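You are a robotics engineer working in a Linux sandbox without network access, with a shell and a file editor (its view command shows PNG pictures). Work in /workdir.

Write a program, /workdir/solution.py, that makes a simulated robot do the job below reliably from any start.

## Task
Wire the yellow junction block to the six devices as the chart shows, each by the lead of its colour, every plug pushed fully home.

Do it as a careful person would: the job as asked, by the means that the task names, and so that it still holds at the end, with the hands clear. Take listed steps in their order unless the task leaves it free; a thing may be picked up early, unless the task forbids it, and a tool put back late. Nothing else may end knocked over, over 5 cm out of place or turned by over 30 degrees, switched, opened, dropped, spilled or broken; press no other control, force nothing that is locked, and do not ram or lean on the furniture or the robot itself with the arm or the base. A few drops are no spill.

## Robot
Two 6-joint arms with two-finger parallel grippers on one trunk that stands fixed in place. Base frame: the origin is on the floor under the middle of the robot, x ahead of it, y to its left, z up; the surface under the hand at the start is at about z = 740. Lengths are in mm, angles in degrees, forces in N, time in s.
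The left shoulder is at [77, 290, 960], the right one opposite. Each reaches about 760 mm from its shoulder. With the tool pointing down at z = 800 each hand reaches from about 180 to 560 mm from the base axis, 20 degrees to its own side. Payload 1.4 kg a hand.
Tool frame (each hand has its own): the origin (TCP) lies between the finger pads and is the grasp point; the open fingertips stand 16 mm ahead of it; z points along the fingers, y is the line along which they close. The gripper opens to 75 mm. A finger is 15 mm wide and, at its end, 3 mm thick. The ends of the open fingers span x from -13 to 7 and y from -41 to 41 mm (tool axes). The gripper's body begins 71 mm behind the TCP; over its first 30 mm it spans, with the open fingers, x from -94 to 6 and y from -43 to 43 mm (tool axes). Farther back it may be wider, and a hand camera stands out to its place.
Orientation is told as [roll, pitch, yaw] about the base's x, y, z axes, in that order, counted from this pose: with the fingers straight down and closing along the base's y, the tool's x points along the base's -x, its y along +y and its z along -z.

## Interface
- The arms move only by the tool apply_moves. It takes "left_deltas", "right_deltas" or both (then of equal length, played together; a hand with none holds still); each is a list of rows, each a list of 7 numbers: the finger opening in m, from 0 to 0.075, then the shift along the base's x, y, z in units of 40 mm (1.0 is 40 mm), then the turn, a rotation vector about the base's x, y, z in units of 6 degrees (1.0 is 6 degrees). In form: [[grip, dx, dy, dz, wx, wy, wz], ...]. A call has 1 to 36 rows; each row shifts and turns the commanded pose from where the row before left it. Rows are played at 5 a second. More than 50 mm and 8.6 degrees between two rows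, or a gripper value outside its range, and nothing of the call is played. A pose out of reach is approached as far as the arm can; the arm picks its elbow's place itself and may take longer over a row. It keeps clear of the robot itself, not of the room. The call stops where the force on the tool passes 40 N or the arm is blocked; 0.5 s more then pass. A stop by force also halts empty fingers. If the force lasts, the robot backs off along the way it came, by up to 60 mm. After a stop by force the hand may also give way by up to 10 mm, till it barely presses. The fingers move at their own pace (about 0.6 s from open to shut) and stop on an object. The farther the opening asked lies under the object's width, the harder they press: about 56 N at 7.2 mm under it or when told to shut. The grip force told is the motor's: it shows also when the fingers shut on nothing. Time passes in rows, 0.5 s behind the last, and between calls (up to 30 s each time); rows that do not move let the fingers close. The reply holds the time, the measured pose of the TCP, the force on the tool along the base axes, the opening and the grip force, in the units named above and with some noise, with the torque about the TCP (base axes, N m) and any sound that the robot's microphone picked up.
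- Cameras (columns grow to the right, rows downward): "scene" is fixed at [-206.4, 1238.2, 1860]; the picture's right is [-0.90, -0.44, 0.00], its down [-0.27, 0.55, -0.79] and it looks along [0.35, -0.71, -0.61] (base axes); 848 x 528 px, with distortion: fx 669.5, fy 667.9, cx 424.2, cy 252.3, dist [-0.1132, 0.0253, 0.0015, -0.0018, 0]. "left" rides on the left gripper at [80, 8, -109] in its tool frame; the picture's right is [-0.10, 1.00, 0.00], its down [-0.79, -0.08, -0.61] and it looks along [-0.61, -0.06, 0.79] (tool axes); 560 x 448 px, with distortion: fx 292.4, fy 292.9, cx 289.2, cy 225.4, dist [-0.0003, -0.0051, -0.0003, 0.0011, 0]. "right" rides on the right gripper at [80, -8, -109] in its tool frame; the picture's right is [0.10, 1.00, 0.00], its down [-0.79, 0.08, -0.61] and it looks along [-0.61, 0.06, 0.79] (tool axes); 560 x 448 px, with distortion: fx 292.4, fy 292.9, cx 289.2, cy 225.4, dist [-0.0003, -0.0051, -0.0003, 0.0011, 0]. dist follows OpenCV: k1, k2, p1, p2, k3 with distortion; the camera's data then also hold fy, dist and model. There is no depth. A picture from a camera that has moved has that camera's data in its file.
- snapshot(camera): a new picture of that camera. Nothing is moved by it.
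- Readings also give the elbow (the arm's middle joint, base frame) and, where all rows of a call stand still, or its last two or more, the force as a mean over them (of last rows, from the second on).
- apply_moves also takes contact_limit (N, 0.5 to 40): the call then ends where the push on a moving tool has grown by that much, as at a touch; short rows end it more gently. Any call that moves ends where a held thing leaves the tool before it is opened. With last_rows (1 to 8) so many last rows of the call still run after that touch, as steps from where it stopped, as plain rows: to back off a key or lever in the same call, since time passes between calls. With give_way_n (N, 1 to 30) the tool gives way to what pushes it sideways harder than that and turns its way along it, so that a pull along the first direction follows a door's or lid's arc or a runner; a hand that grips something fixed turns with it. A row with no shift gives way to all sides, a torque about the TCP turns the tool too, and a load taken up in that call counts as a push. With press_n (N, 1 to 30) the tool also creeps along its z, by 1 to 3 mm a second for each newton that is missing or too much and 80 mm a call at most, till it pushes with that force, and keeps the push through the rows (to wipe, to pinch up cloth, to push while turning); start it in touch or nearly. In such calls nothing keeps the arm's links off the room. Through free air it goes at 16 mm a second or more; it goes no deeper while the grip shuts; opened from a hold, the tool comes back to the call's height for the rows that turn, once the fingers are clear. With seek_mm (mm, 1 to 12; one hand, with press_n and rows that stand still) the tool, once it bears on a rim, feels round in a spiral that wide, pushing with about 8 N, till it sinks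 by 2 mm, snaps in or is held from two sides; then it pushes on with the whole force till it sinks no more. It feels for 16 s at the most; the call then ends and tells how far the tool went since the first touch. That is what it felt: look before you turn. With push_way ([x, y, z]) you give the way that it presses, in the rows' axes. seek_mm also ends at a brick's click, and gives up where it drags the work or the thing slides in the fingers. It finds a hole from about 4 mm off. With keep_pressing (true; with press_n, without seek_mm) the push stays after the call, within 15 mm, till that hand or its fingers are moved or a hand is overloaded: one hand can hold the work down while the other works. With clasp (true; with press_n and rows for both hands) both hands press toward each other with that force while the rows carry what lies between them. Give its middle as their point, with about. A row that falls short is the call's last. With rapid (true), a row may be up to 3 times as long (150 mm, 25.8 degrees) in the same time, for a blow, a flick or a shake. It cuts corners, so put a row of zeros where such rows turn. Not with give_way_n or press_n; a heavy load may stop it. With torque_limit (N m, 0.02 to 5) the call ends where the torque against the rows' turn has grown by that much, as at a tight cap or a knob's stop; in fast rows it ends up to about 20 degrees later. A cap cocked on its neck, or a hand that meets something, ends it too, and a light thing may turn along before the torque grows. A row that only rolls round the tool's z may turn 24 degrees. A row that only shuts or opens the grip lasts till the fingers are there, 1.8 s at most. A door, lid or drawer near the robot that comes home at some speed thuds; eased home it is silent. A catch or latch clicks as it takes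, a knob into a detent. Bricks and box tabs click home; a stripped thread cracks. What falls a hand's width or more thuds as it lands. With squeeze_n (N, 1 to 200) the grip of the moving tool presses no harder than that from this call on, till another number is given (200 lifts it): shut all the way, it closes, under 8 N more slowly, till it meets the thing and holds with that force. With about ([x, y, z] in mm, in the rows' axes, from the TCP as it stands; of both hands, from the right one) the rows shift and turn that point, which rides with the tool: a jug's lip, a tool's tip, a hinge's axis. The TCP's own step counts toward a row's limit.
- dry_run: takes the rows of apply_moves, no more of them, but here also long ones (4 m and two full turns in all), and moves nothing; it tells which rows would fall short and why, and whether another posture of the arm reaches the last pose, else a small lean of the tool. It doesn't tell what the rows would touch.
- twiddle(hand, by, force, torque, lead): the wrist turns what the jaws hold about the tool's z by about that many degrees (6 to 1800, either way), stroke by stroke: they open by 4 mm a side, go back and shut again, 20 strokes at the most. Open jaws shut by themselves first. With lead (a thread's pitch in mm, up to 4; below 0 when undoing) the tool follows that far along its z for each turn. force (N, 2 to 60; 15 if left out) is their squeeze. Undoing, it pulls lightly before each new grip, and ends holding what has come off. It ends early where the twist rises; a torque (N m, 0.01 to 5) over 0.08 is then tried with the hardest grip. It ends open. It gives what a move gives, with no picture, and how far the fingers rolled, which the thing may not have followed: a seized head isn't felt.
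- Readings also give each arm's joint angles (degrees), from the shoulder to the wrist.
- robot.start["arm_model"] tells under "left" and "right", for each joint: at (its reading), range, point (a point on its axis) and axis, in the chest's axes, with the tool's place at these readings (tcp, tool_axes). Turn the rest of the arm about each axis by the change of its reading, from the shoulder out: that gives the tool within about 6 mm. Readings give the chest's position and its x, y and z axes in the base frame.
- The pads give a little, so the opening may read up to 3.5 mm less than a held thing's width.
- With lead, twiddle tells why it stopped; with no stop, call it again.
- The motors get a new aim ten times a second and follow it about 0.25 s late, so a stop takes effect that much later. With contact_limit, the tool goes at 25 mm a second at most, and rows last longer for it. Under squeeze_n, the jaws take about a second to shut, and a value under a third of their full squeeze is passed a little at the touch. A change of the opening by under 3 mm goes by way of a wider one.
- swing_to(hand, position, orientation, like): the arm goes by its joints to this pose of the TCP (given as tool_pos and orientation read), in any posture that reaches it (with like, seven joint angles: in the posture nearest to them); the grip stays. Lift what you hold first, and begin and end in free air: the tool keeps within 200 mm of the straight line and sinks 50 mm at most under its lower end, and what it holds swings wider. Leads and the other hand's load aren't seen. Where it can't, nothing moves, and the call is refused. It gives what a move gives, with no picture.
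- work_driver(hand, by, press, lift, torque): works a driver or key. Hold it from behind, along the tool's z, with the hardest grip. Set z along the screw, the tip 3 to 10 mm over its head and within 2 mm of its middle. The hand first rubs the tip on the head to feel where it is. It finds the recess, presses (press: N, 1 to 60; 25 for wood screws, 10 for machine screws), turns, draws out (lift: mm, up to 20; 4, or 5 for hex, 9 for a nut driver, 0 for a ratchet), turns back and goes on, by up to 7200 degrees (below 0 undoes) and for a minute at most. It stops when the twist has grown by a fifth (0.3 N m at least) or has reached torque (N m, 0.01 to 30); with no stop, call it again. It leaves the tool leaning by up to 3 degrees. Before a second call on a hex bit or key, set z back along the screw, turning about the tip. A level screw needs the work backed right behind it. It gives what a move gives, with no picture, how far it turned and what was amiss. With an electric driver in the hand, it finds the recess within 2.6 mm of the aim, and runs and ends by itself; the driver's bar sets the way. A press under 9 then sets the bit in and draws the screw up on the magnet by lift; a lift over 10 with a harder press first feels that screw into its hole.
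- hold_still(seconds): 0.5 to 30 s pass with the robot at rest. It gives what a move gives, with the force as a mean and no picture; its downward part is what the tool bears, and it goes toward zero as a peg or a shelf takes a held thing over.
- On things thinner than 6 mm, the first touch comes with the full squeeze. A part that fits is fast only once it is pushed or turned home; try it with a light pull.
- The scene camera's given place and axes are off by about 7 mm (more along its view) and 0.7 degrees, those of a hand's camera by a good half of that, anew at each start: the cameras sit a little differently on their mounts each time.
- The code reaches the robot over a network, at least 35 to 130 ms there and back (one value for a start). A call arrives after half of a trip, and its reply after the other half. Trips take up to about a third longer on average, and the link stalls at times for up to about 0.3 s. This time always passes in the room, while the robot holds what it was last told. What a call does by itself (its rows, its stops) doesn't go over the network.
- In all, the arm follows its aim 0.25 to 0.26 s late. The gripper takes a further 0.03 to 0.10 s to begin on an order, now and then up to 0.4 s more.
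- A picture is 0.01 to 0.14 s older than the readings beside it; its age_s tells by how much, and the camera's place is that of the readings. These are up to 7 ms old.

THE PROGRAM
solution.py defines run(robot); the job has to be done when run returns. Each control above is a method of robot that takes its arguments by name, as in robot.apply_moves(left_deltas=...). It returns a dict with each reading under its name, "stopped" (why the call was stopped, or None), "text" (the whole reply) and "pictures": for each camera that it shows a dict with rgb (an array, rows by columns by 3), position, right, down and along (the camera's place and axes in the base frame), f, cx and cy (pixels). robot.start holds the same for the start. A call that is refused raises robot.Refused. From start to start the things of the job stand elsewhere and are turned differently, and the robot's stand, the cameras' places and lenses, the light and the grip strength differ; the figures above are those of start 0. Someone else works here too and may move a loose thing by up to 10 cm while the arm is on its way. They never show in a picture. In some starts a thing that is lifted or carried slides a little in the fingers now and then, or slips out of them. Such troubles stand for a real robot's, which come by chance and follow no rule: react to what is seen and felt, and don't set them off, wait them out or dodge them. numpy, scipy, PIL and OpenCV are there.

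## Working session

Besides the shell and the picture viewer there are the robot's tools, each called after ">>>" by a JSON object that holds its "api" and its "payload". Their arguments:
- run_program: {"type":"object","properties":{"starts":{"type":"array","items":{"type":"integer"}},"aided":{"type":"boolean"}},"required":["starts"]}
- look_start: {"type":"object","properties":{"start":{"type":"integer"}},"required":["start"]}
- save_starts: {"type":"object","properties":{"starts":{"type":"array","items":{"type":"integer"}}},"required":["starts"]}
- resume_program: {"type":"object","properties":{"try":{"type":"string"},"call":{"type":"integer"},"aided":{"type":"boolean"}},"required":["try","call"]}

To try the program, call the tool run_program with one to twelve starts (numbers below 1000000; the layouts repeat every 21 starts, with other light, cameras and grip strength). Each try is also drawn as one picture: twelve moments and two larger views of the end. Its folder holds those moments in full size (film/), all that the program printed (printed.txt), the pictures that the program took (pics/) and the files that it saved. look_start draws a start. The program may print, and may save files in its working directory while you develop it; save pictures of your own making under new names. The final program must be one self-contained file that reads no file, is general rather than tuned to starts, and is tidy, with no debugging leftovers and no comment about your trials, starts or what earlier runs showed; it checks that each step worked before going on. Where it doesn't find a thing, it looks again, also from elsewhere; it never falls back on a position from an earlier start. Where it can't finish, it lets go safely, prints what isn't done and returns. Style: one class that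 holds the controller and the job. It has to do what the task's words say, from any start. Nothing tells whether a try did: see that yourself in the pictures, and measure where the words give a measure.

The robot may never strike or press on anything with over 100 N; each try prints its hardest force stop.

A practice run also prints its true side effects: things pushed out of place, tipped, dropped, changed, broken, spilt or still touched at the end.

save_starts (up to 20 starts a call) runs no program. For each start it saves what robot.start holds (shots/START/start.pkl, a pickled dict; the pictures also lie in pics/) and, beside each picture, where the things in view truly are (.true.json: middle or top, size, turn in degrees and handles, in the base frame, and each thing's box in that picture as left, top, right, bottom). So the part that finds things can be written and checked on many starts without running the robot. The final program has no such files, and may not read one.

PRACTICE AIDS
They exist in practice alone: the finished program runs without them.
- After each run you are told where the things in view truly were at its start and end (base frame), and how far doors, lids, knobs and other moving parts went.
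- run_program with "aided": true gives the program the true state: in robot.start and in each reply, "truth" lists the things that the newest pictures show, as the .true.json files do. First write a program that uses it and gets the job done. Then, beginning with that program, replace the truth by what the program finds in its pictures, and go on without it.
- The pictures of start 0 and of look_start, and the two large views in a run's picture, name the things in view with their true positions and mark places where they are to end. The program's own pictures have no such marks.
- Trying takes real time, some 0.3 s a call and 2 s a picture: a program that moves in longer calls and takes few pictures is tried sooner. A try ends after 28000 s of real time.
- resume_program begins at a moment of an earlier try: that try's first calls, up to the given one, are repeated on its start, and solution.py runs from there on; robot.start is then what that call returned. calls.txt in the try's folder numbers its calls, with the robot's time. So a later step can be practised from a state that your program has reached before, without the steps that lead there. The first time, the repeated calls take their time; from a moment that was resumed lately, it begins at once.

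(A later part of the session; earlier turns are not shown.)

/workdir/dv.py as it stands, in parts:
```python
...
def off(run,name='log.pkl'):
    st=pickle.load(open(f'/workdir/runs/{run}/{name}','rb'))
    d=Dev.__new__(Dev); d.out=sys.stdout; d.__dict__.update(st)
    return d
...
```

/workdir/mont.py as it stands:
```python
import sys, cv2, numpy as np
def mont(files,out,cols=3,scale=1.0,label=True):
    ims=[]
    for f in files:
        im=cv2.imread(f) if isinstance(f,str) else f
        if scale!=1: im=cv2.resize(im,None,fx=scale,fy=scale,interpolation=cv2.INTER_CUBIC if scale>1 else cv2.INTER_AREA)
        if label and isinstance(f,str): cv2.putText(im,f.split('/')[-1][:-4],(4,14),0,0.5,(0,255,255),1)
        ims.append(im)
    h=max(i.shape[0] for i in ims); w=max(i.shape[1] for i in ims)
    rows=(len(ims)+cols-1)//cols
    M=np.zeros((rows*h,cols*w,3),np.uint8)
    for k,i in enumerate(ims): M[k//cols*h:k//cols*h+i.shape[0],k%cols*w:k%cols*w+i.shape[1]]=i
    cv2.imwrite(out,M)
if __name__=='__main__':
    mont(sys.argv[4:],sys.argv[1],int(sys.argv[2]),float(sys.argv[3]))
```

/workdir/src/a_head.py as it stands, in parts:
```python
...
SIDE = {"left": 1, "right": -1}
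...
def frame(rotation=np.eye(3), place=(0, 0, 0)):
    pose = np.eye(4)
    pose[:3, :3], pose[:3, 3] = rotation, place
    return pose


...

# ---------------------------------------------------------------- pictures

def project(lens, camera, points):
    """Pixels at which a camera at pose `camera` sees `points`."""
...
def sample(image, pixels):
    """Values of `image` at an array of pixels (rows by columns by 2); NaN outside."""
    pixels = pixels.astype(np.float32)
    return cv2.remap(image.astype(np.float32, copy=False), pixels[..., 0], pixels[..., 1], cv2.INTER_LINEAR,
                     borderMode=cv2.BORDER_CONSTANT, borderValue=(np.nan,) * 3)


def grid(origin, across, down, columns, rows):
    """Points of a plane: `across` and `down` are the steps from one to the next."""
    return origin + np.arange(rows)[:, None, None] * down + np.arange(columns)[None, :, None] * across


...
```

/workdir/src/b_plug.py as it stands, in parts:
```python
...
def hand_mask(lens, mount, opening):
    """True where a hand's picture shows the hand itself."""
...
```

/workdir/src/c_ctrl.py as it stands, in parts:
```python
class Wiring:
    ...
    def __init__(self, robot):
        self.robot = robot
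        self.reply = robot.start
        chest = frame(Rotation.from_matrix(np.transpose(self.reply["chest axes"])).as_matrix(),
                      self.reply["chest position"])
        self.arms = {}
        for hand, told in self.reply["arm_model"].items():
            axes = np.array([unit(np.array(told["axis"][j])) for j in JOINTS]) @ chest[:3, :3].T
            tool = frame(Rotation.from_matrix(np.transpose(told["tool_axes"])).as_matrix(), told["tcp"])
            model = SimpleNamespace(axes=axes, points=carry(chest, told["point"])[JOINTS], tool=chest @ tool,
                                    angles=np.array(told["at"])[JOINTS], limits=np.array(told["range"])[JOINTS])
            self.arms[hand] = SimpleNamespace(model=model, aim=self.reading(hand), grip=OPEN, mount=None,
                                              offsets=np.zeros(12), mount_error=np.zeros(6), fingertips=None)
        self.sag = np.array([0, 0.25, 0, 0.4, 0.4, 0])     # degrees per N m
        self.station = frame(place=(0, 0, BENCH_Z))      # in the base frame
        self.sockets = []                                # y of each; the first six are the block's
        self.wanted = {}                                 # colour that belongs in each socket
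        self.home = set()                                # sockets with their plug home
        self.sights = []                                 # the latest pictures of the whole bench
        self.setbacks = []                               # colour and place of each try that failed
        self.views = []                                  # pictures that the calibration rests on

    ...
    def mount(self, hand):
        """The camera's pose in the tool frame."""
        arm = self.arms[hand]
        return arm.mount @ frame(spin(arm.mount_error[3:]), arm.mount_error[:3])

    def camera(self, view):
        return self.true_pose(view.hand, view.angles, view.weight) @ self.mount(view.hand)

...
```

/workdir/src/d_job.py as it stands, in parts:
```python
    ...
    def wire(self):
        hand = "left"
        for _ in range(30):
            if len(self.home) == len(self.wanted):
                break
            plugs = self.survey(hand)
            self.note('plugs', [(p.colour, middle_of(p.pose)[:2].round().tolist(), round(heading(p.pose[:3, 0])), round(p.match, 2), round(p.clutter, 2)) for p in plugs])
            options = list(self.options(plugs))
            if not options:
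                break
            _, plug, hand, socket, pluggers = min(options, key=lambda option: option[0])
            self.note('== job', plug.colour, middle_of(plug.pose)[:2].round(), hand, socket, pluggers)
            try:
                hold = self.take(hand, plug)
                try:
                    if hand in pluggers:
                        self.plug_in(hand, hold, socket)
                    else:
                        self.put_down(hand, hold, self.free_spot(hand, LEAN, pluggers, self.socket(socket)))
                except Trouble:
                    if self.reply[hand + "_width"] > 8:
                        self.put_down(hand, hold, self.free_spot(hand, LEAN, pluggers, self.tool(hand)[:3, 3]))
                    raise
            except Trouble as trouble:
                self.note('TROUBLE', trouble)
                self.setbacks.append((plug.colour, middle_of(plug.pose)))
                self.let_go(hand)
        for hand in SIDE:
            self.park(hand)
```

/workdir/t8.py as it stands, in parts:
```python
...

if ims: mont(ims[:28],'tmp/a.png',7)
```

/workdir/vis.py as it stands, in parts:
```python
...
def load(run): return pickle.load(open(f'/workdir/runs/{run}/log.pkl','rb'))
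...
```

View /workdir/runs/011_start2/film.png

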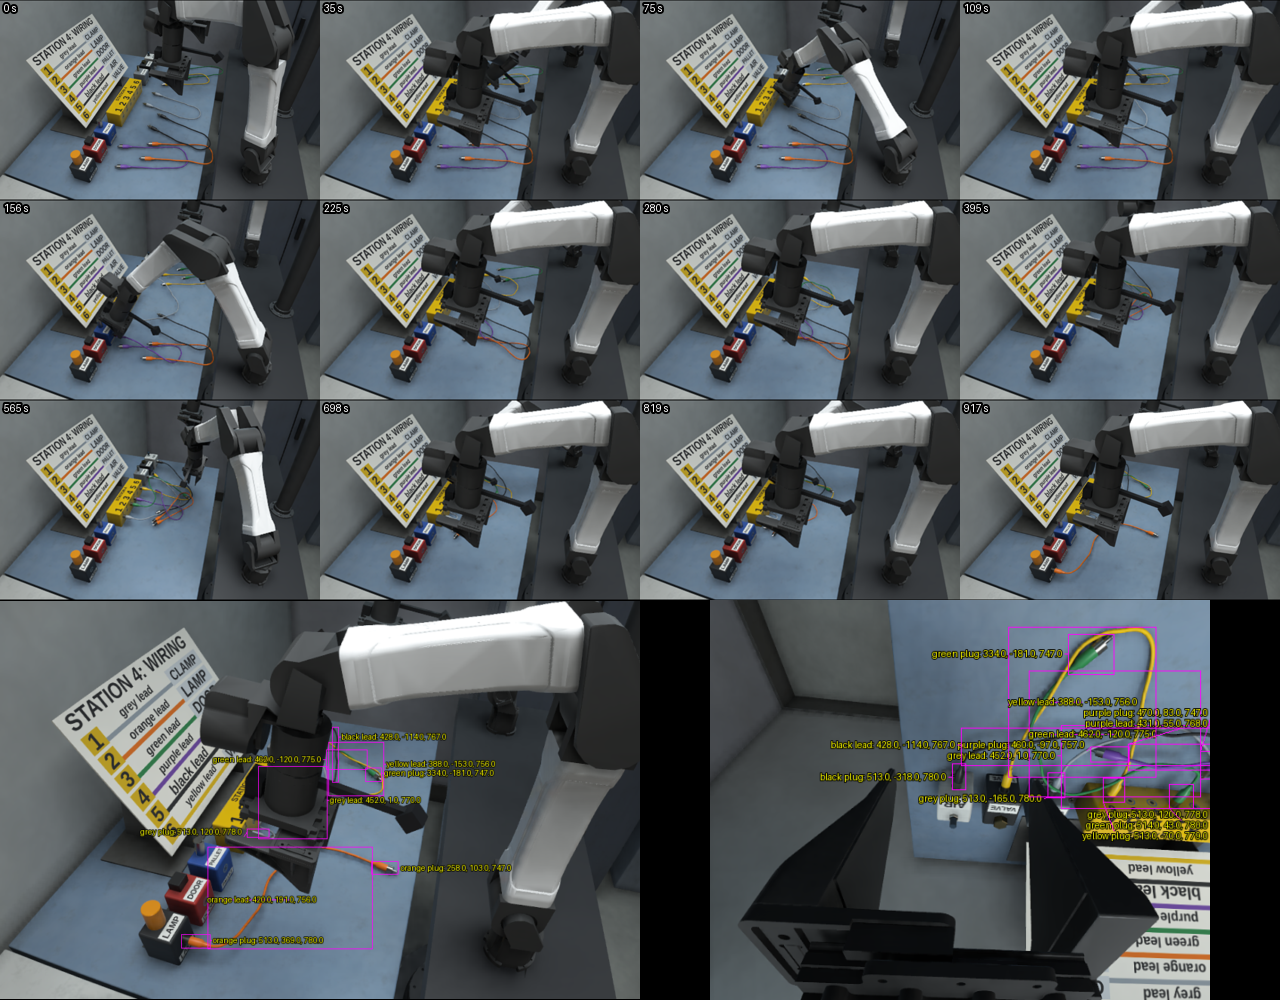

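```bash
cd /workdir && grep '^#' runs/011_start2/dev.txt | grep -E 'job|TROUBLE|touch|True' | cut -c1-130 | head -70; grep -h -E '^(left|right) \[' runs/010_start*/dev.txt | sed 's/.*\] \[\(.*\)\] \[\[.*/\1/' | awk '{for(i=1;i<=6;i++){s[i]+=$i;q[i]+=$i*$i};n++}END{for(i=1;i<=6;i++)printf "%.2f(%.2f) ",s[i]/n,sqrt(q[i]/n-(s[i]/n)^2); print n}'
```

```text
# 63.1 == job grey [-63. -30.] left 0 ['left']
# 73.7 touch grey 0.97 0.0 height -1.0
# 87.5 push [0. 0. 0.] True deep 6.3 pulled -2.9 None
# 96.7 == job grey [ -78. -112.] right 9 ['right']
# 106.5 touch grey 0.98 0.0 height -0.3
# 121.7 push [0. 0. 0.] True deep 5.7 pulled -3.8 None
# 131.3 == job purple [-81. 287.] left 8 ['left']
# 139.9 touch purple 0.99 0.0 height -0.4
# 164.0 push [0.  0.  2.5] True deep -2.2 pulled -5.3 stopped in row 10 (left hand): the arm was blocked; the commanded pose is no
# 173.1 == job purple [-54. 208.] left 3 ['left', 'right']
# 182.5 touch purple 0.89 0.6 height -0.5
# 199.3 push [0. 0. 0.] True deep 5.5 pulled -4.2 None
# 209.1 == job yellow [-101. -201.] right 5 ['right']
# 218.0 touch yellow 0.99 0.0 height 0.4
# 232.8 push [0. 0. 0.] True deep 6.6 pulled -3.5 None
# 241.7 == job green [-140. -354.] right 2 ['left', 'right']
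# 250.2 touch green 0.99 0.0 height 0.8
# 268.1 push [0. 0. 0.] True deep 9.0 pulled -2.3 None
# 277.4 == job black [-121.   96.] right 10 ['right']
# 277.4 TROUBLE the right hand cannot reach [-127.   97.  137.]
# 286.8 == job black [-121.   96.] right 10 ['right']
# 286.8 TROUBLE the right hand cannot reach [-127.   97.  137.]
# 296.2 == job orange [-190.  132.] left 1 ['left']
# 304.4 touch orange 0.84 0.43 height 9.4
# 304.4 TROUBLE something is in the way beside the orange plug
# 311.3 == job black [-122.   91.] right 10 ['right']
# 311.3 TROUBLE the right hand cannot reach [-128.   92.  137.]
# 321.4 == job black [-142.   19.] right 10 ['right']
# 331.2 touch black 0.94 0.03 height 7.5
# 357.0 push [0.  0.  2.5] True deep -2.1 pulled -4.9 stopped in row 10 (right hand): the arm was blocked; the commanded pose is n
# 366.7 == job black [-227. -145.] left 4 ['left', 'right']
# 374.2 TROUBLE the black plug has moved
# 383.2 == job yellow [ -24. -258.] right 7 ['right']
# 390.1 TROUBLE the right hand was stopped: stopped in row 3 (right hand): the force on the tool passed its limit at 40 N (the rea
# 397.5 == job black [-227. -145.] left 4 ['left', 'right']
# 405.0 TROUBLE the black plug has moved
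# 413.8 == job yellow [ -23. -257.] right 7 ['right']
# 420.9 TROUBLE the right hand was stopped: stopped in row 3 (right hand): the force on the tool passed its limit at 40 N (the rea
# 428.5 == job black [-227. -146.] left 4 ['left', 'right']
# 439.0 touch black 0.8 0.82 height 13.6
# 439.0 TROUBLE something is in the way beside the black plug
# 448.1 == job green [5. 7.] left 6 ['left']
# 455.4 TROUBLE the left hand was stopped: stopped in row 2 (left hand): the force on the tool passed its limit at 40 N (the readi
# 462.6 == job orange [-123.   41.] left 1 ['left']
# 471.9 touch orange 0.97 0.99 height 13.1
# 471.9 TROUBLE something is in the way beside the orange plug
# 479.7 == job yellow [ -23. -258.] right 7 ['right']
# 487.2 touch yellow 0.99 0.0 height 21.9
# 487.2 TROUBLE something is in the way beside the yellow plug
# 494.6 == job black [-227. -146.] left 4 ['left', 'right']
# 502.1 TROUBLE the black plug has moved
# 511.1 == job green [5. 6.] left 6 ['left']
# 518.6 TROUBLE the left hand was stopped: stopped in row 2 (left hand): the force on the tool passed its limit at 40 N (the readi
# 525.8 == job orange [-123.   41.] left 1 ['left']
# 535.2 touch orange 0.96 1.0 height 13.3
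# 535.2 TROUBLE something is in the way beside the orange plug
# 543.0 == job yellow [ -23. -258.] right 7 ['right']
# 549.8 TROUBLE the right hand was stopped: stopped in row 3 (right hand): the force on the tool passed its limit at 40 N (the rea
# 557.4 == job black [-227. -146.] left 4 ['left', 'right']
# 564.9 TROUBLE the black plug has moved
# 574.0 == job green [5. 7.] left 6 ['left']
# 581.4 TROUBLE the left hand was stopped: stopped in row 2 (left hand): the force on the tool passed its limit at 40 N (the readi
# 588.5 == job orange [-124.   41.] left 1 ['left']
# 598.8 touch orange 0.93 0.78 height -0.5
# 665.3 TROUBLE the orange plug did not go in
# 671.8 == job black [-140.  -16.] right 4 ['left', 'right']
# 681.6 touch black 0.96 0.2 height 2.3
# 748.2 TROUBLE the black plug did not go in
# 754.6 == job black [-133. -159.] right 4 ['left', 'right']
# 763.6 touch black 0.93 0.3 height 1.1
-0.35(1.68) -0.54(2.00) -0.19(3.21) 0.37(0.28) -0.04(0.27) -0.07(0.26) 10
```

```bash
cd /workdir && cat >> dv.py <<'E'
def mosaic(d,views,s=0.6,z=7.,lab=None):
    pts=grid(np.array([20,480,z]),-Y/s,-X/s,int(920*s),int(320*s)); acc=0; ws=1e-9
    for v in views:
        v.rgb=v.lens['rgb'].astype(np.float32); cam=d.camera(v); px=project(v.lens,cam,pts)
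        im=sample(v.rgb,px); m=sample((~hand_mask(v.lens,d.mount(v.hand),v.opening)).astype(np.float32),px)
        ok=np.nan_to_num(m)>.99; im=np.nan_to_num(im); im=im/np.median(im[ok],axis=0)*(105,125,150)
        w=ok*np.exp(-np.abs(pts[...,1]-cam[1,3])/6.)
        w=w/1e-30*1e-30; acc=acc+im*w[...,None]; ws=ws*0+ws+w if np.ndim(ws) else w+1e-300
    im=np.ascontiguousarray(np.clip(acc/ws[...,None],0,255).astype(np.uint8)[...,::-1])
    if lab: cv2.putText(im,lab,(4,im.shape[0]-6),0,0.5,(0,255,255),1)
    return im
def story(run,first=0,n=18,s=0.66,cols=3):
    import re
    d=off(run); L=open(f'/workdir/runs/{run}/dev.txt').read().split('\n'); looks=[]; ims=[]
    for l in L:
        if l.startswith('LOOK'): looks.append(int(l.split()[1]))
        if '== job' in l or '== end' in l:
            sv=[d.log[i] for i in looks[-5:] if d.log[i].opening>70 and d.camera(d.log[i])[2,3]>300][-3:]
            if len(ims)<first or len(ims)>=first+n: ims.append(None); continue
            ims.append(mosaic(d,sv,s,lab=f'{len(ims)} '+l[2:].replace('== job','').replace("'",'')[:56]))
    mont([i for i in ims if i is not None],'tmp/a.png',cols)
E
python3 -c "
from dv import *
story('011_start2',0,15)"
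```

```text
(no output)
```

View /workdir/tmp/a.png

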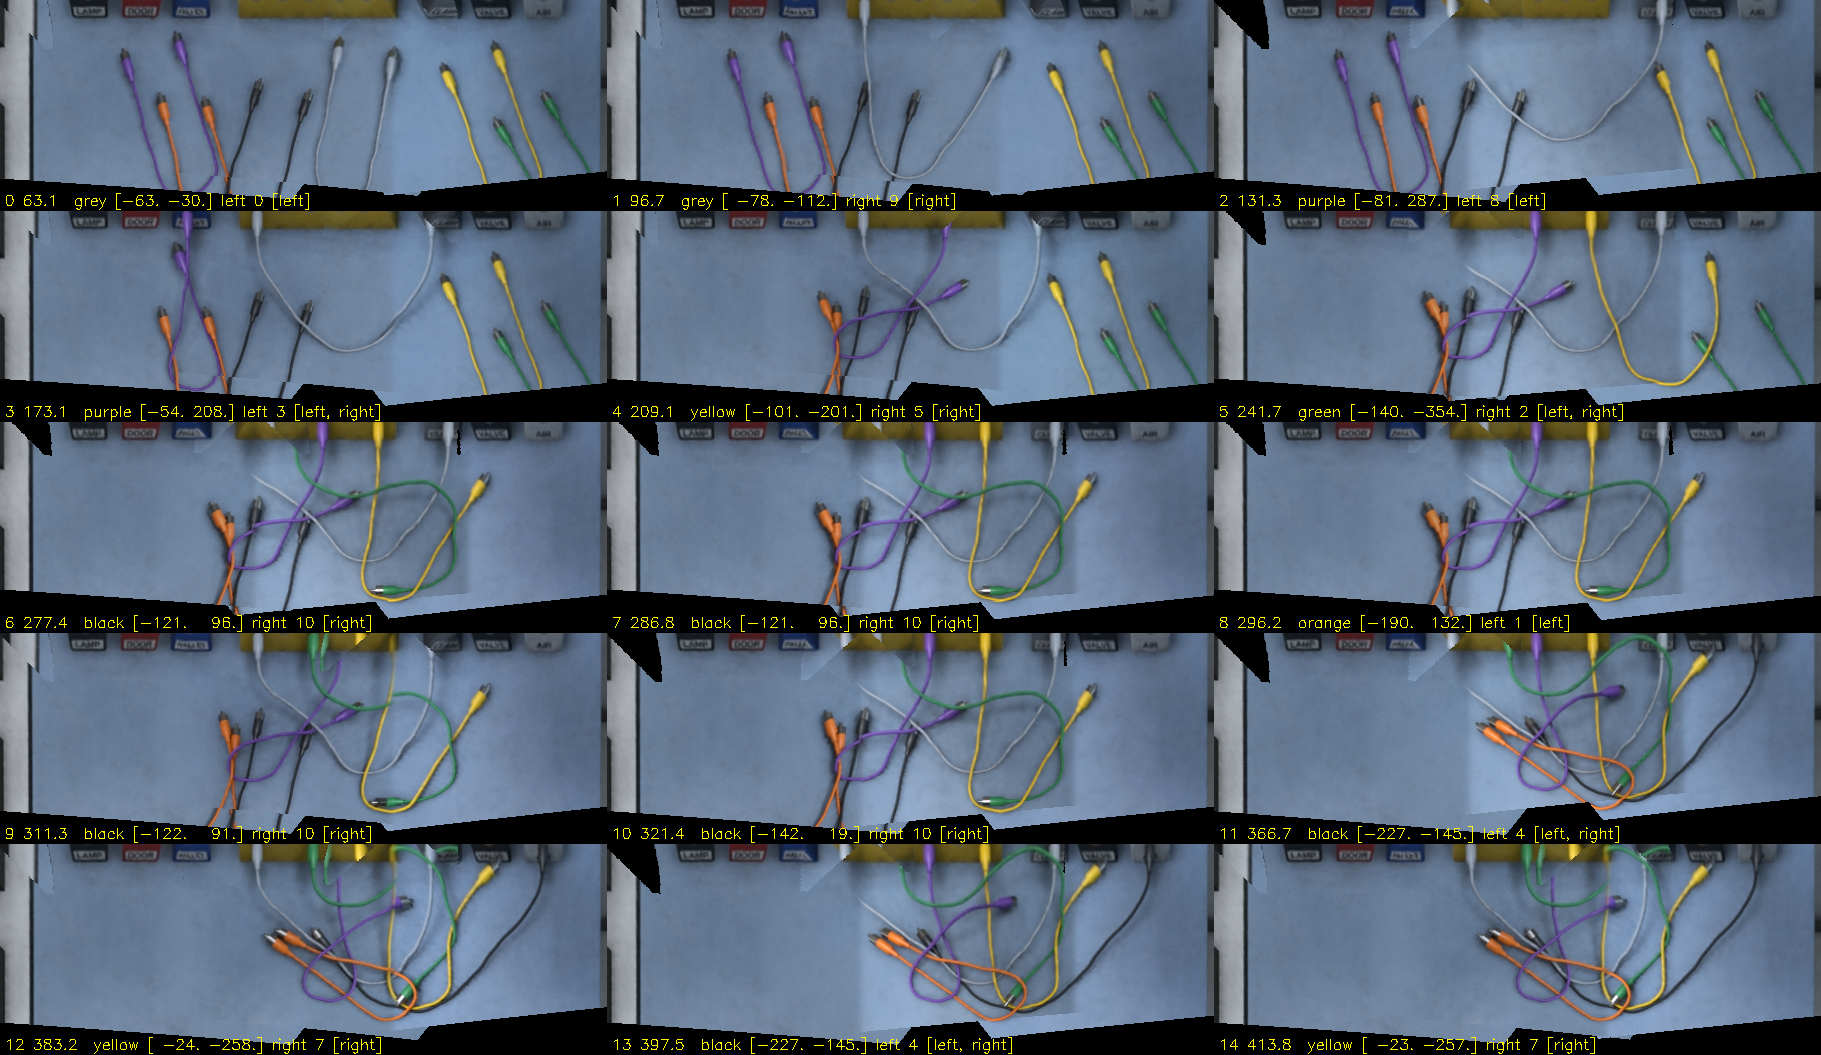

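```bash
cd /workdir && sed -i "s/            if not options:/            if not options:\n                self.note('== end')/" src/d_job.py && python3 -c "
from dv import *
d=off('011_start9')
story('011_start9',0,15)
a=cv2.imread('tmp/a.png'); b=mosaic(d,d.log[-3:],.66,lab='end'); a[-b.shape[0]:,-b.shape[1]:]=b; cv2.imwrite('tmp/a.png',a)
"; grep '^#' runs/011_start9/dev.txt | tail -12 | cut -c1-200
```

```text
# 622.5 plugs [('green', [3.0, 8.0], 2, 0.96, 0.97), ('black', [-120.0, -99.0], 64, 0.98, 0.28)]
# 622.5 == job black [-120.  -99.] right 4 ['left', 'right']
# 631.3 touch black 0.94 0.0 height 2.2
#    shut model [-111.3  -98.2    9.3] truth [([-114.4, -101.8, 8.5], 60, 86)]
#    carried model [-78.9 -58.4  74.5] truth [([-81.1, -61.0, 74.5], 0, 87)]
# 639.2 socket 4 [ 0.  -2.1  0. ]
#    near model [-31.3 -59.1  38. ] truth [([-34.1, -60.3, 39.5], 0, 87)]
# 647.0 push [0. 0. 0.] False deep -0.8 pulled -24.4 None
#    near model [-30.7 -58.7  39.9] truth [([-34.1, -59.3, 40.5], 0, 87)]
# 656.6 push [0.  0.  2.5] True deep 7.8 pulled -2.5 None
#    home model [-16.8 -58.6  41.1] truth [([-20.1, -60.4, 41.5], 0, 87)]
# 666.1 plugs [('green', [-49.0, -303.0], -121, 0.9, 0.08)]
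```

View /workdir/tmp/a.png

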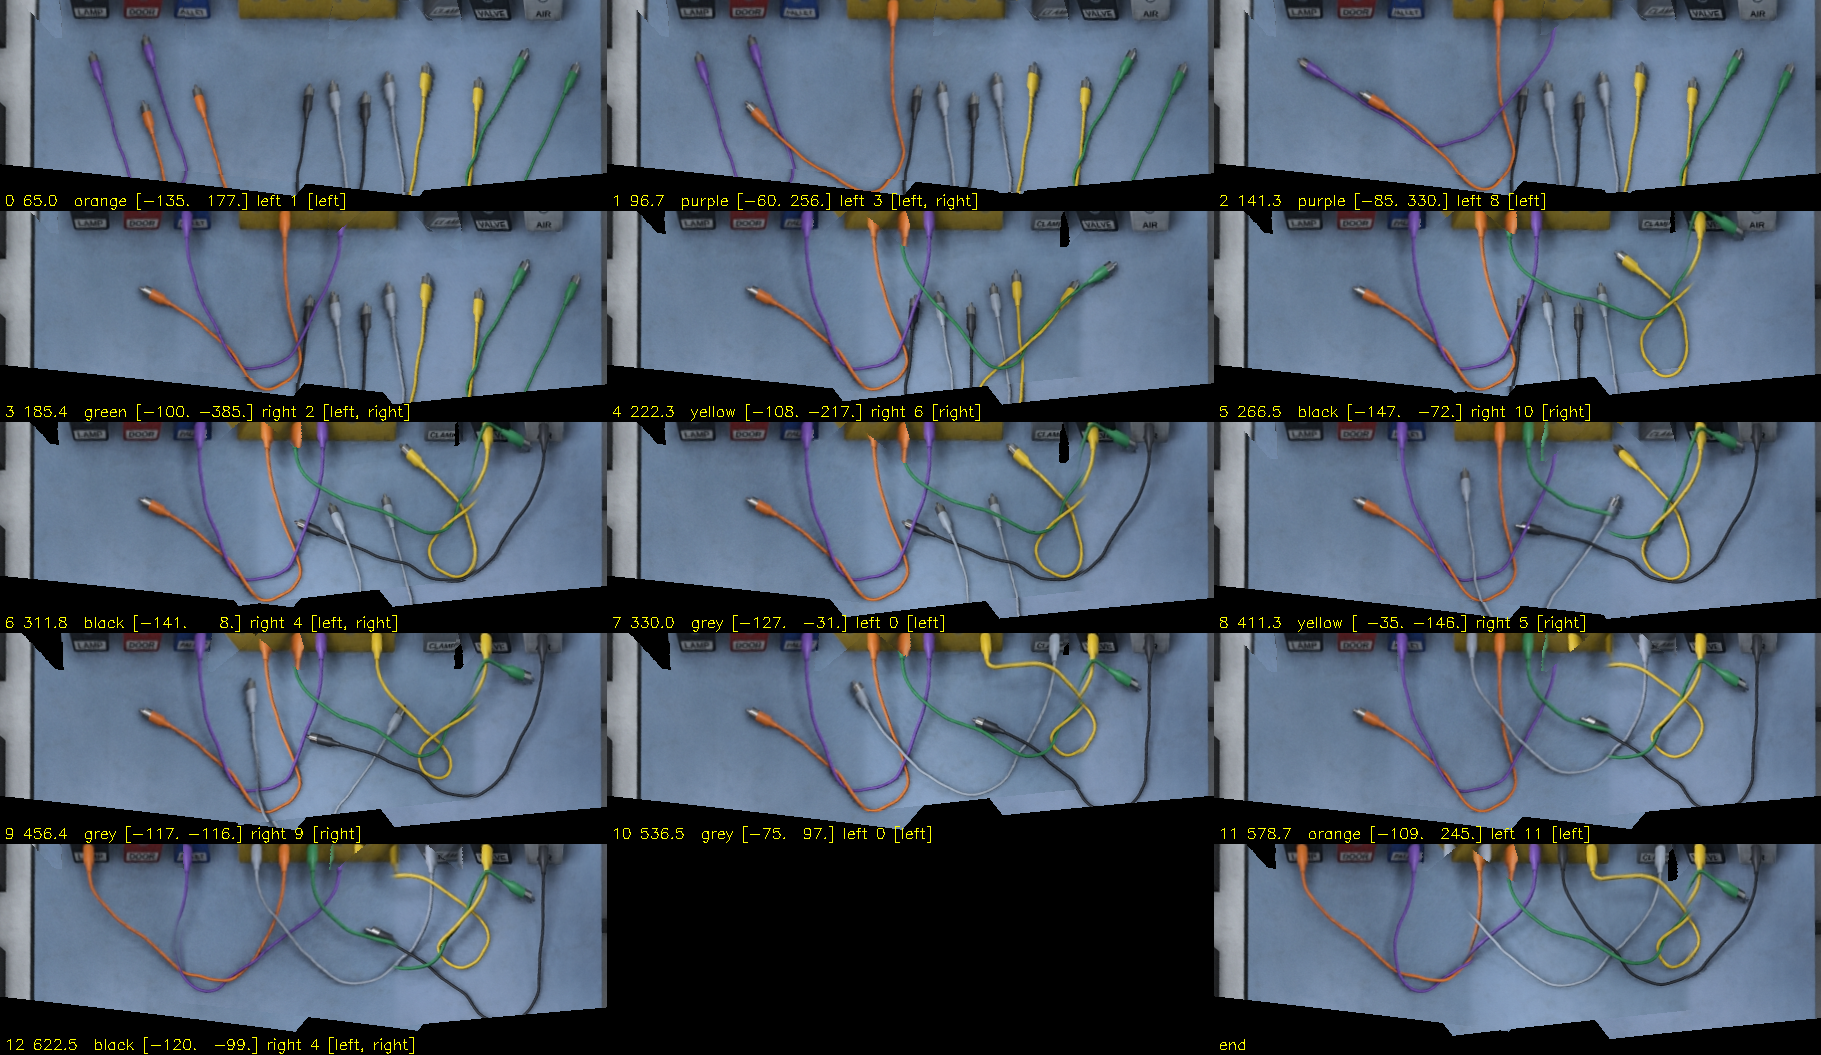

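```bash
cd /workdir && cat > t7.py <<'E'
from dv import *
ims=[]
for k in range(21):
    st=pickle.load(open(f'shots/{k}/start.pkl','rb')); s=0.68
    pts=grid(np.array([520,470,744.]),-Y/s,-X/s,int(900*s),int(330*s)); out=[]
    for h in SIDE:
        p=st['pictures'][h]; cam=frame(np.stack([p['right'],p['down'],p['along']],1),p['position'])
        im=np.nan_to_num(sample(p['rgb'].astype(np.float32),project(p,cam,pts))); im=im/np.median(im[(im>0).all(2)],axis=0)*(105,125,150); out.append(im)
    im=np.where((pts[...,1]>20)[...,None],out[0],out[1]); im=np.ascontiguousarray(np.clip(im,0,255).astype(np.uint8)[...,::-1])
    cv2.putText(im,str(k),(4,18),0,.6,(0,255,255),2); ims.append(im)
mont(ims,'tmp/a.png',3)
E
python3 t7.py
```

```text
(no output)
```

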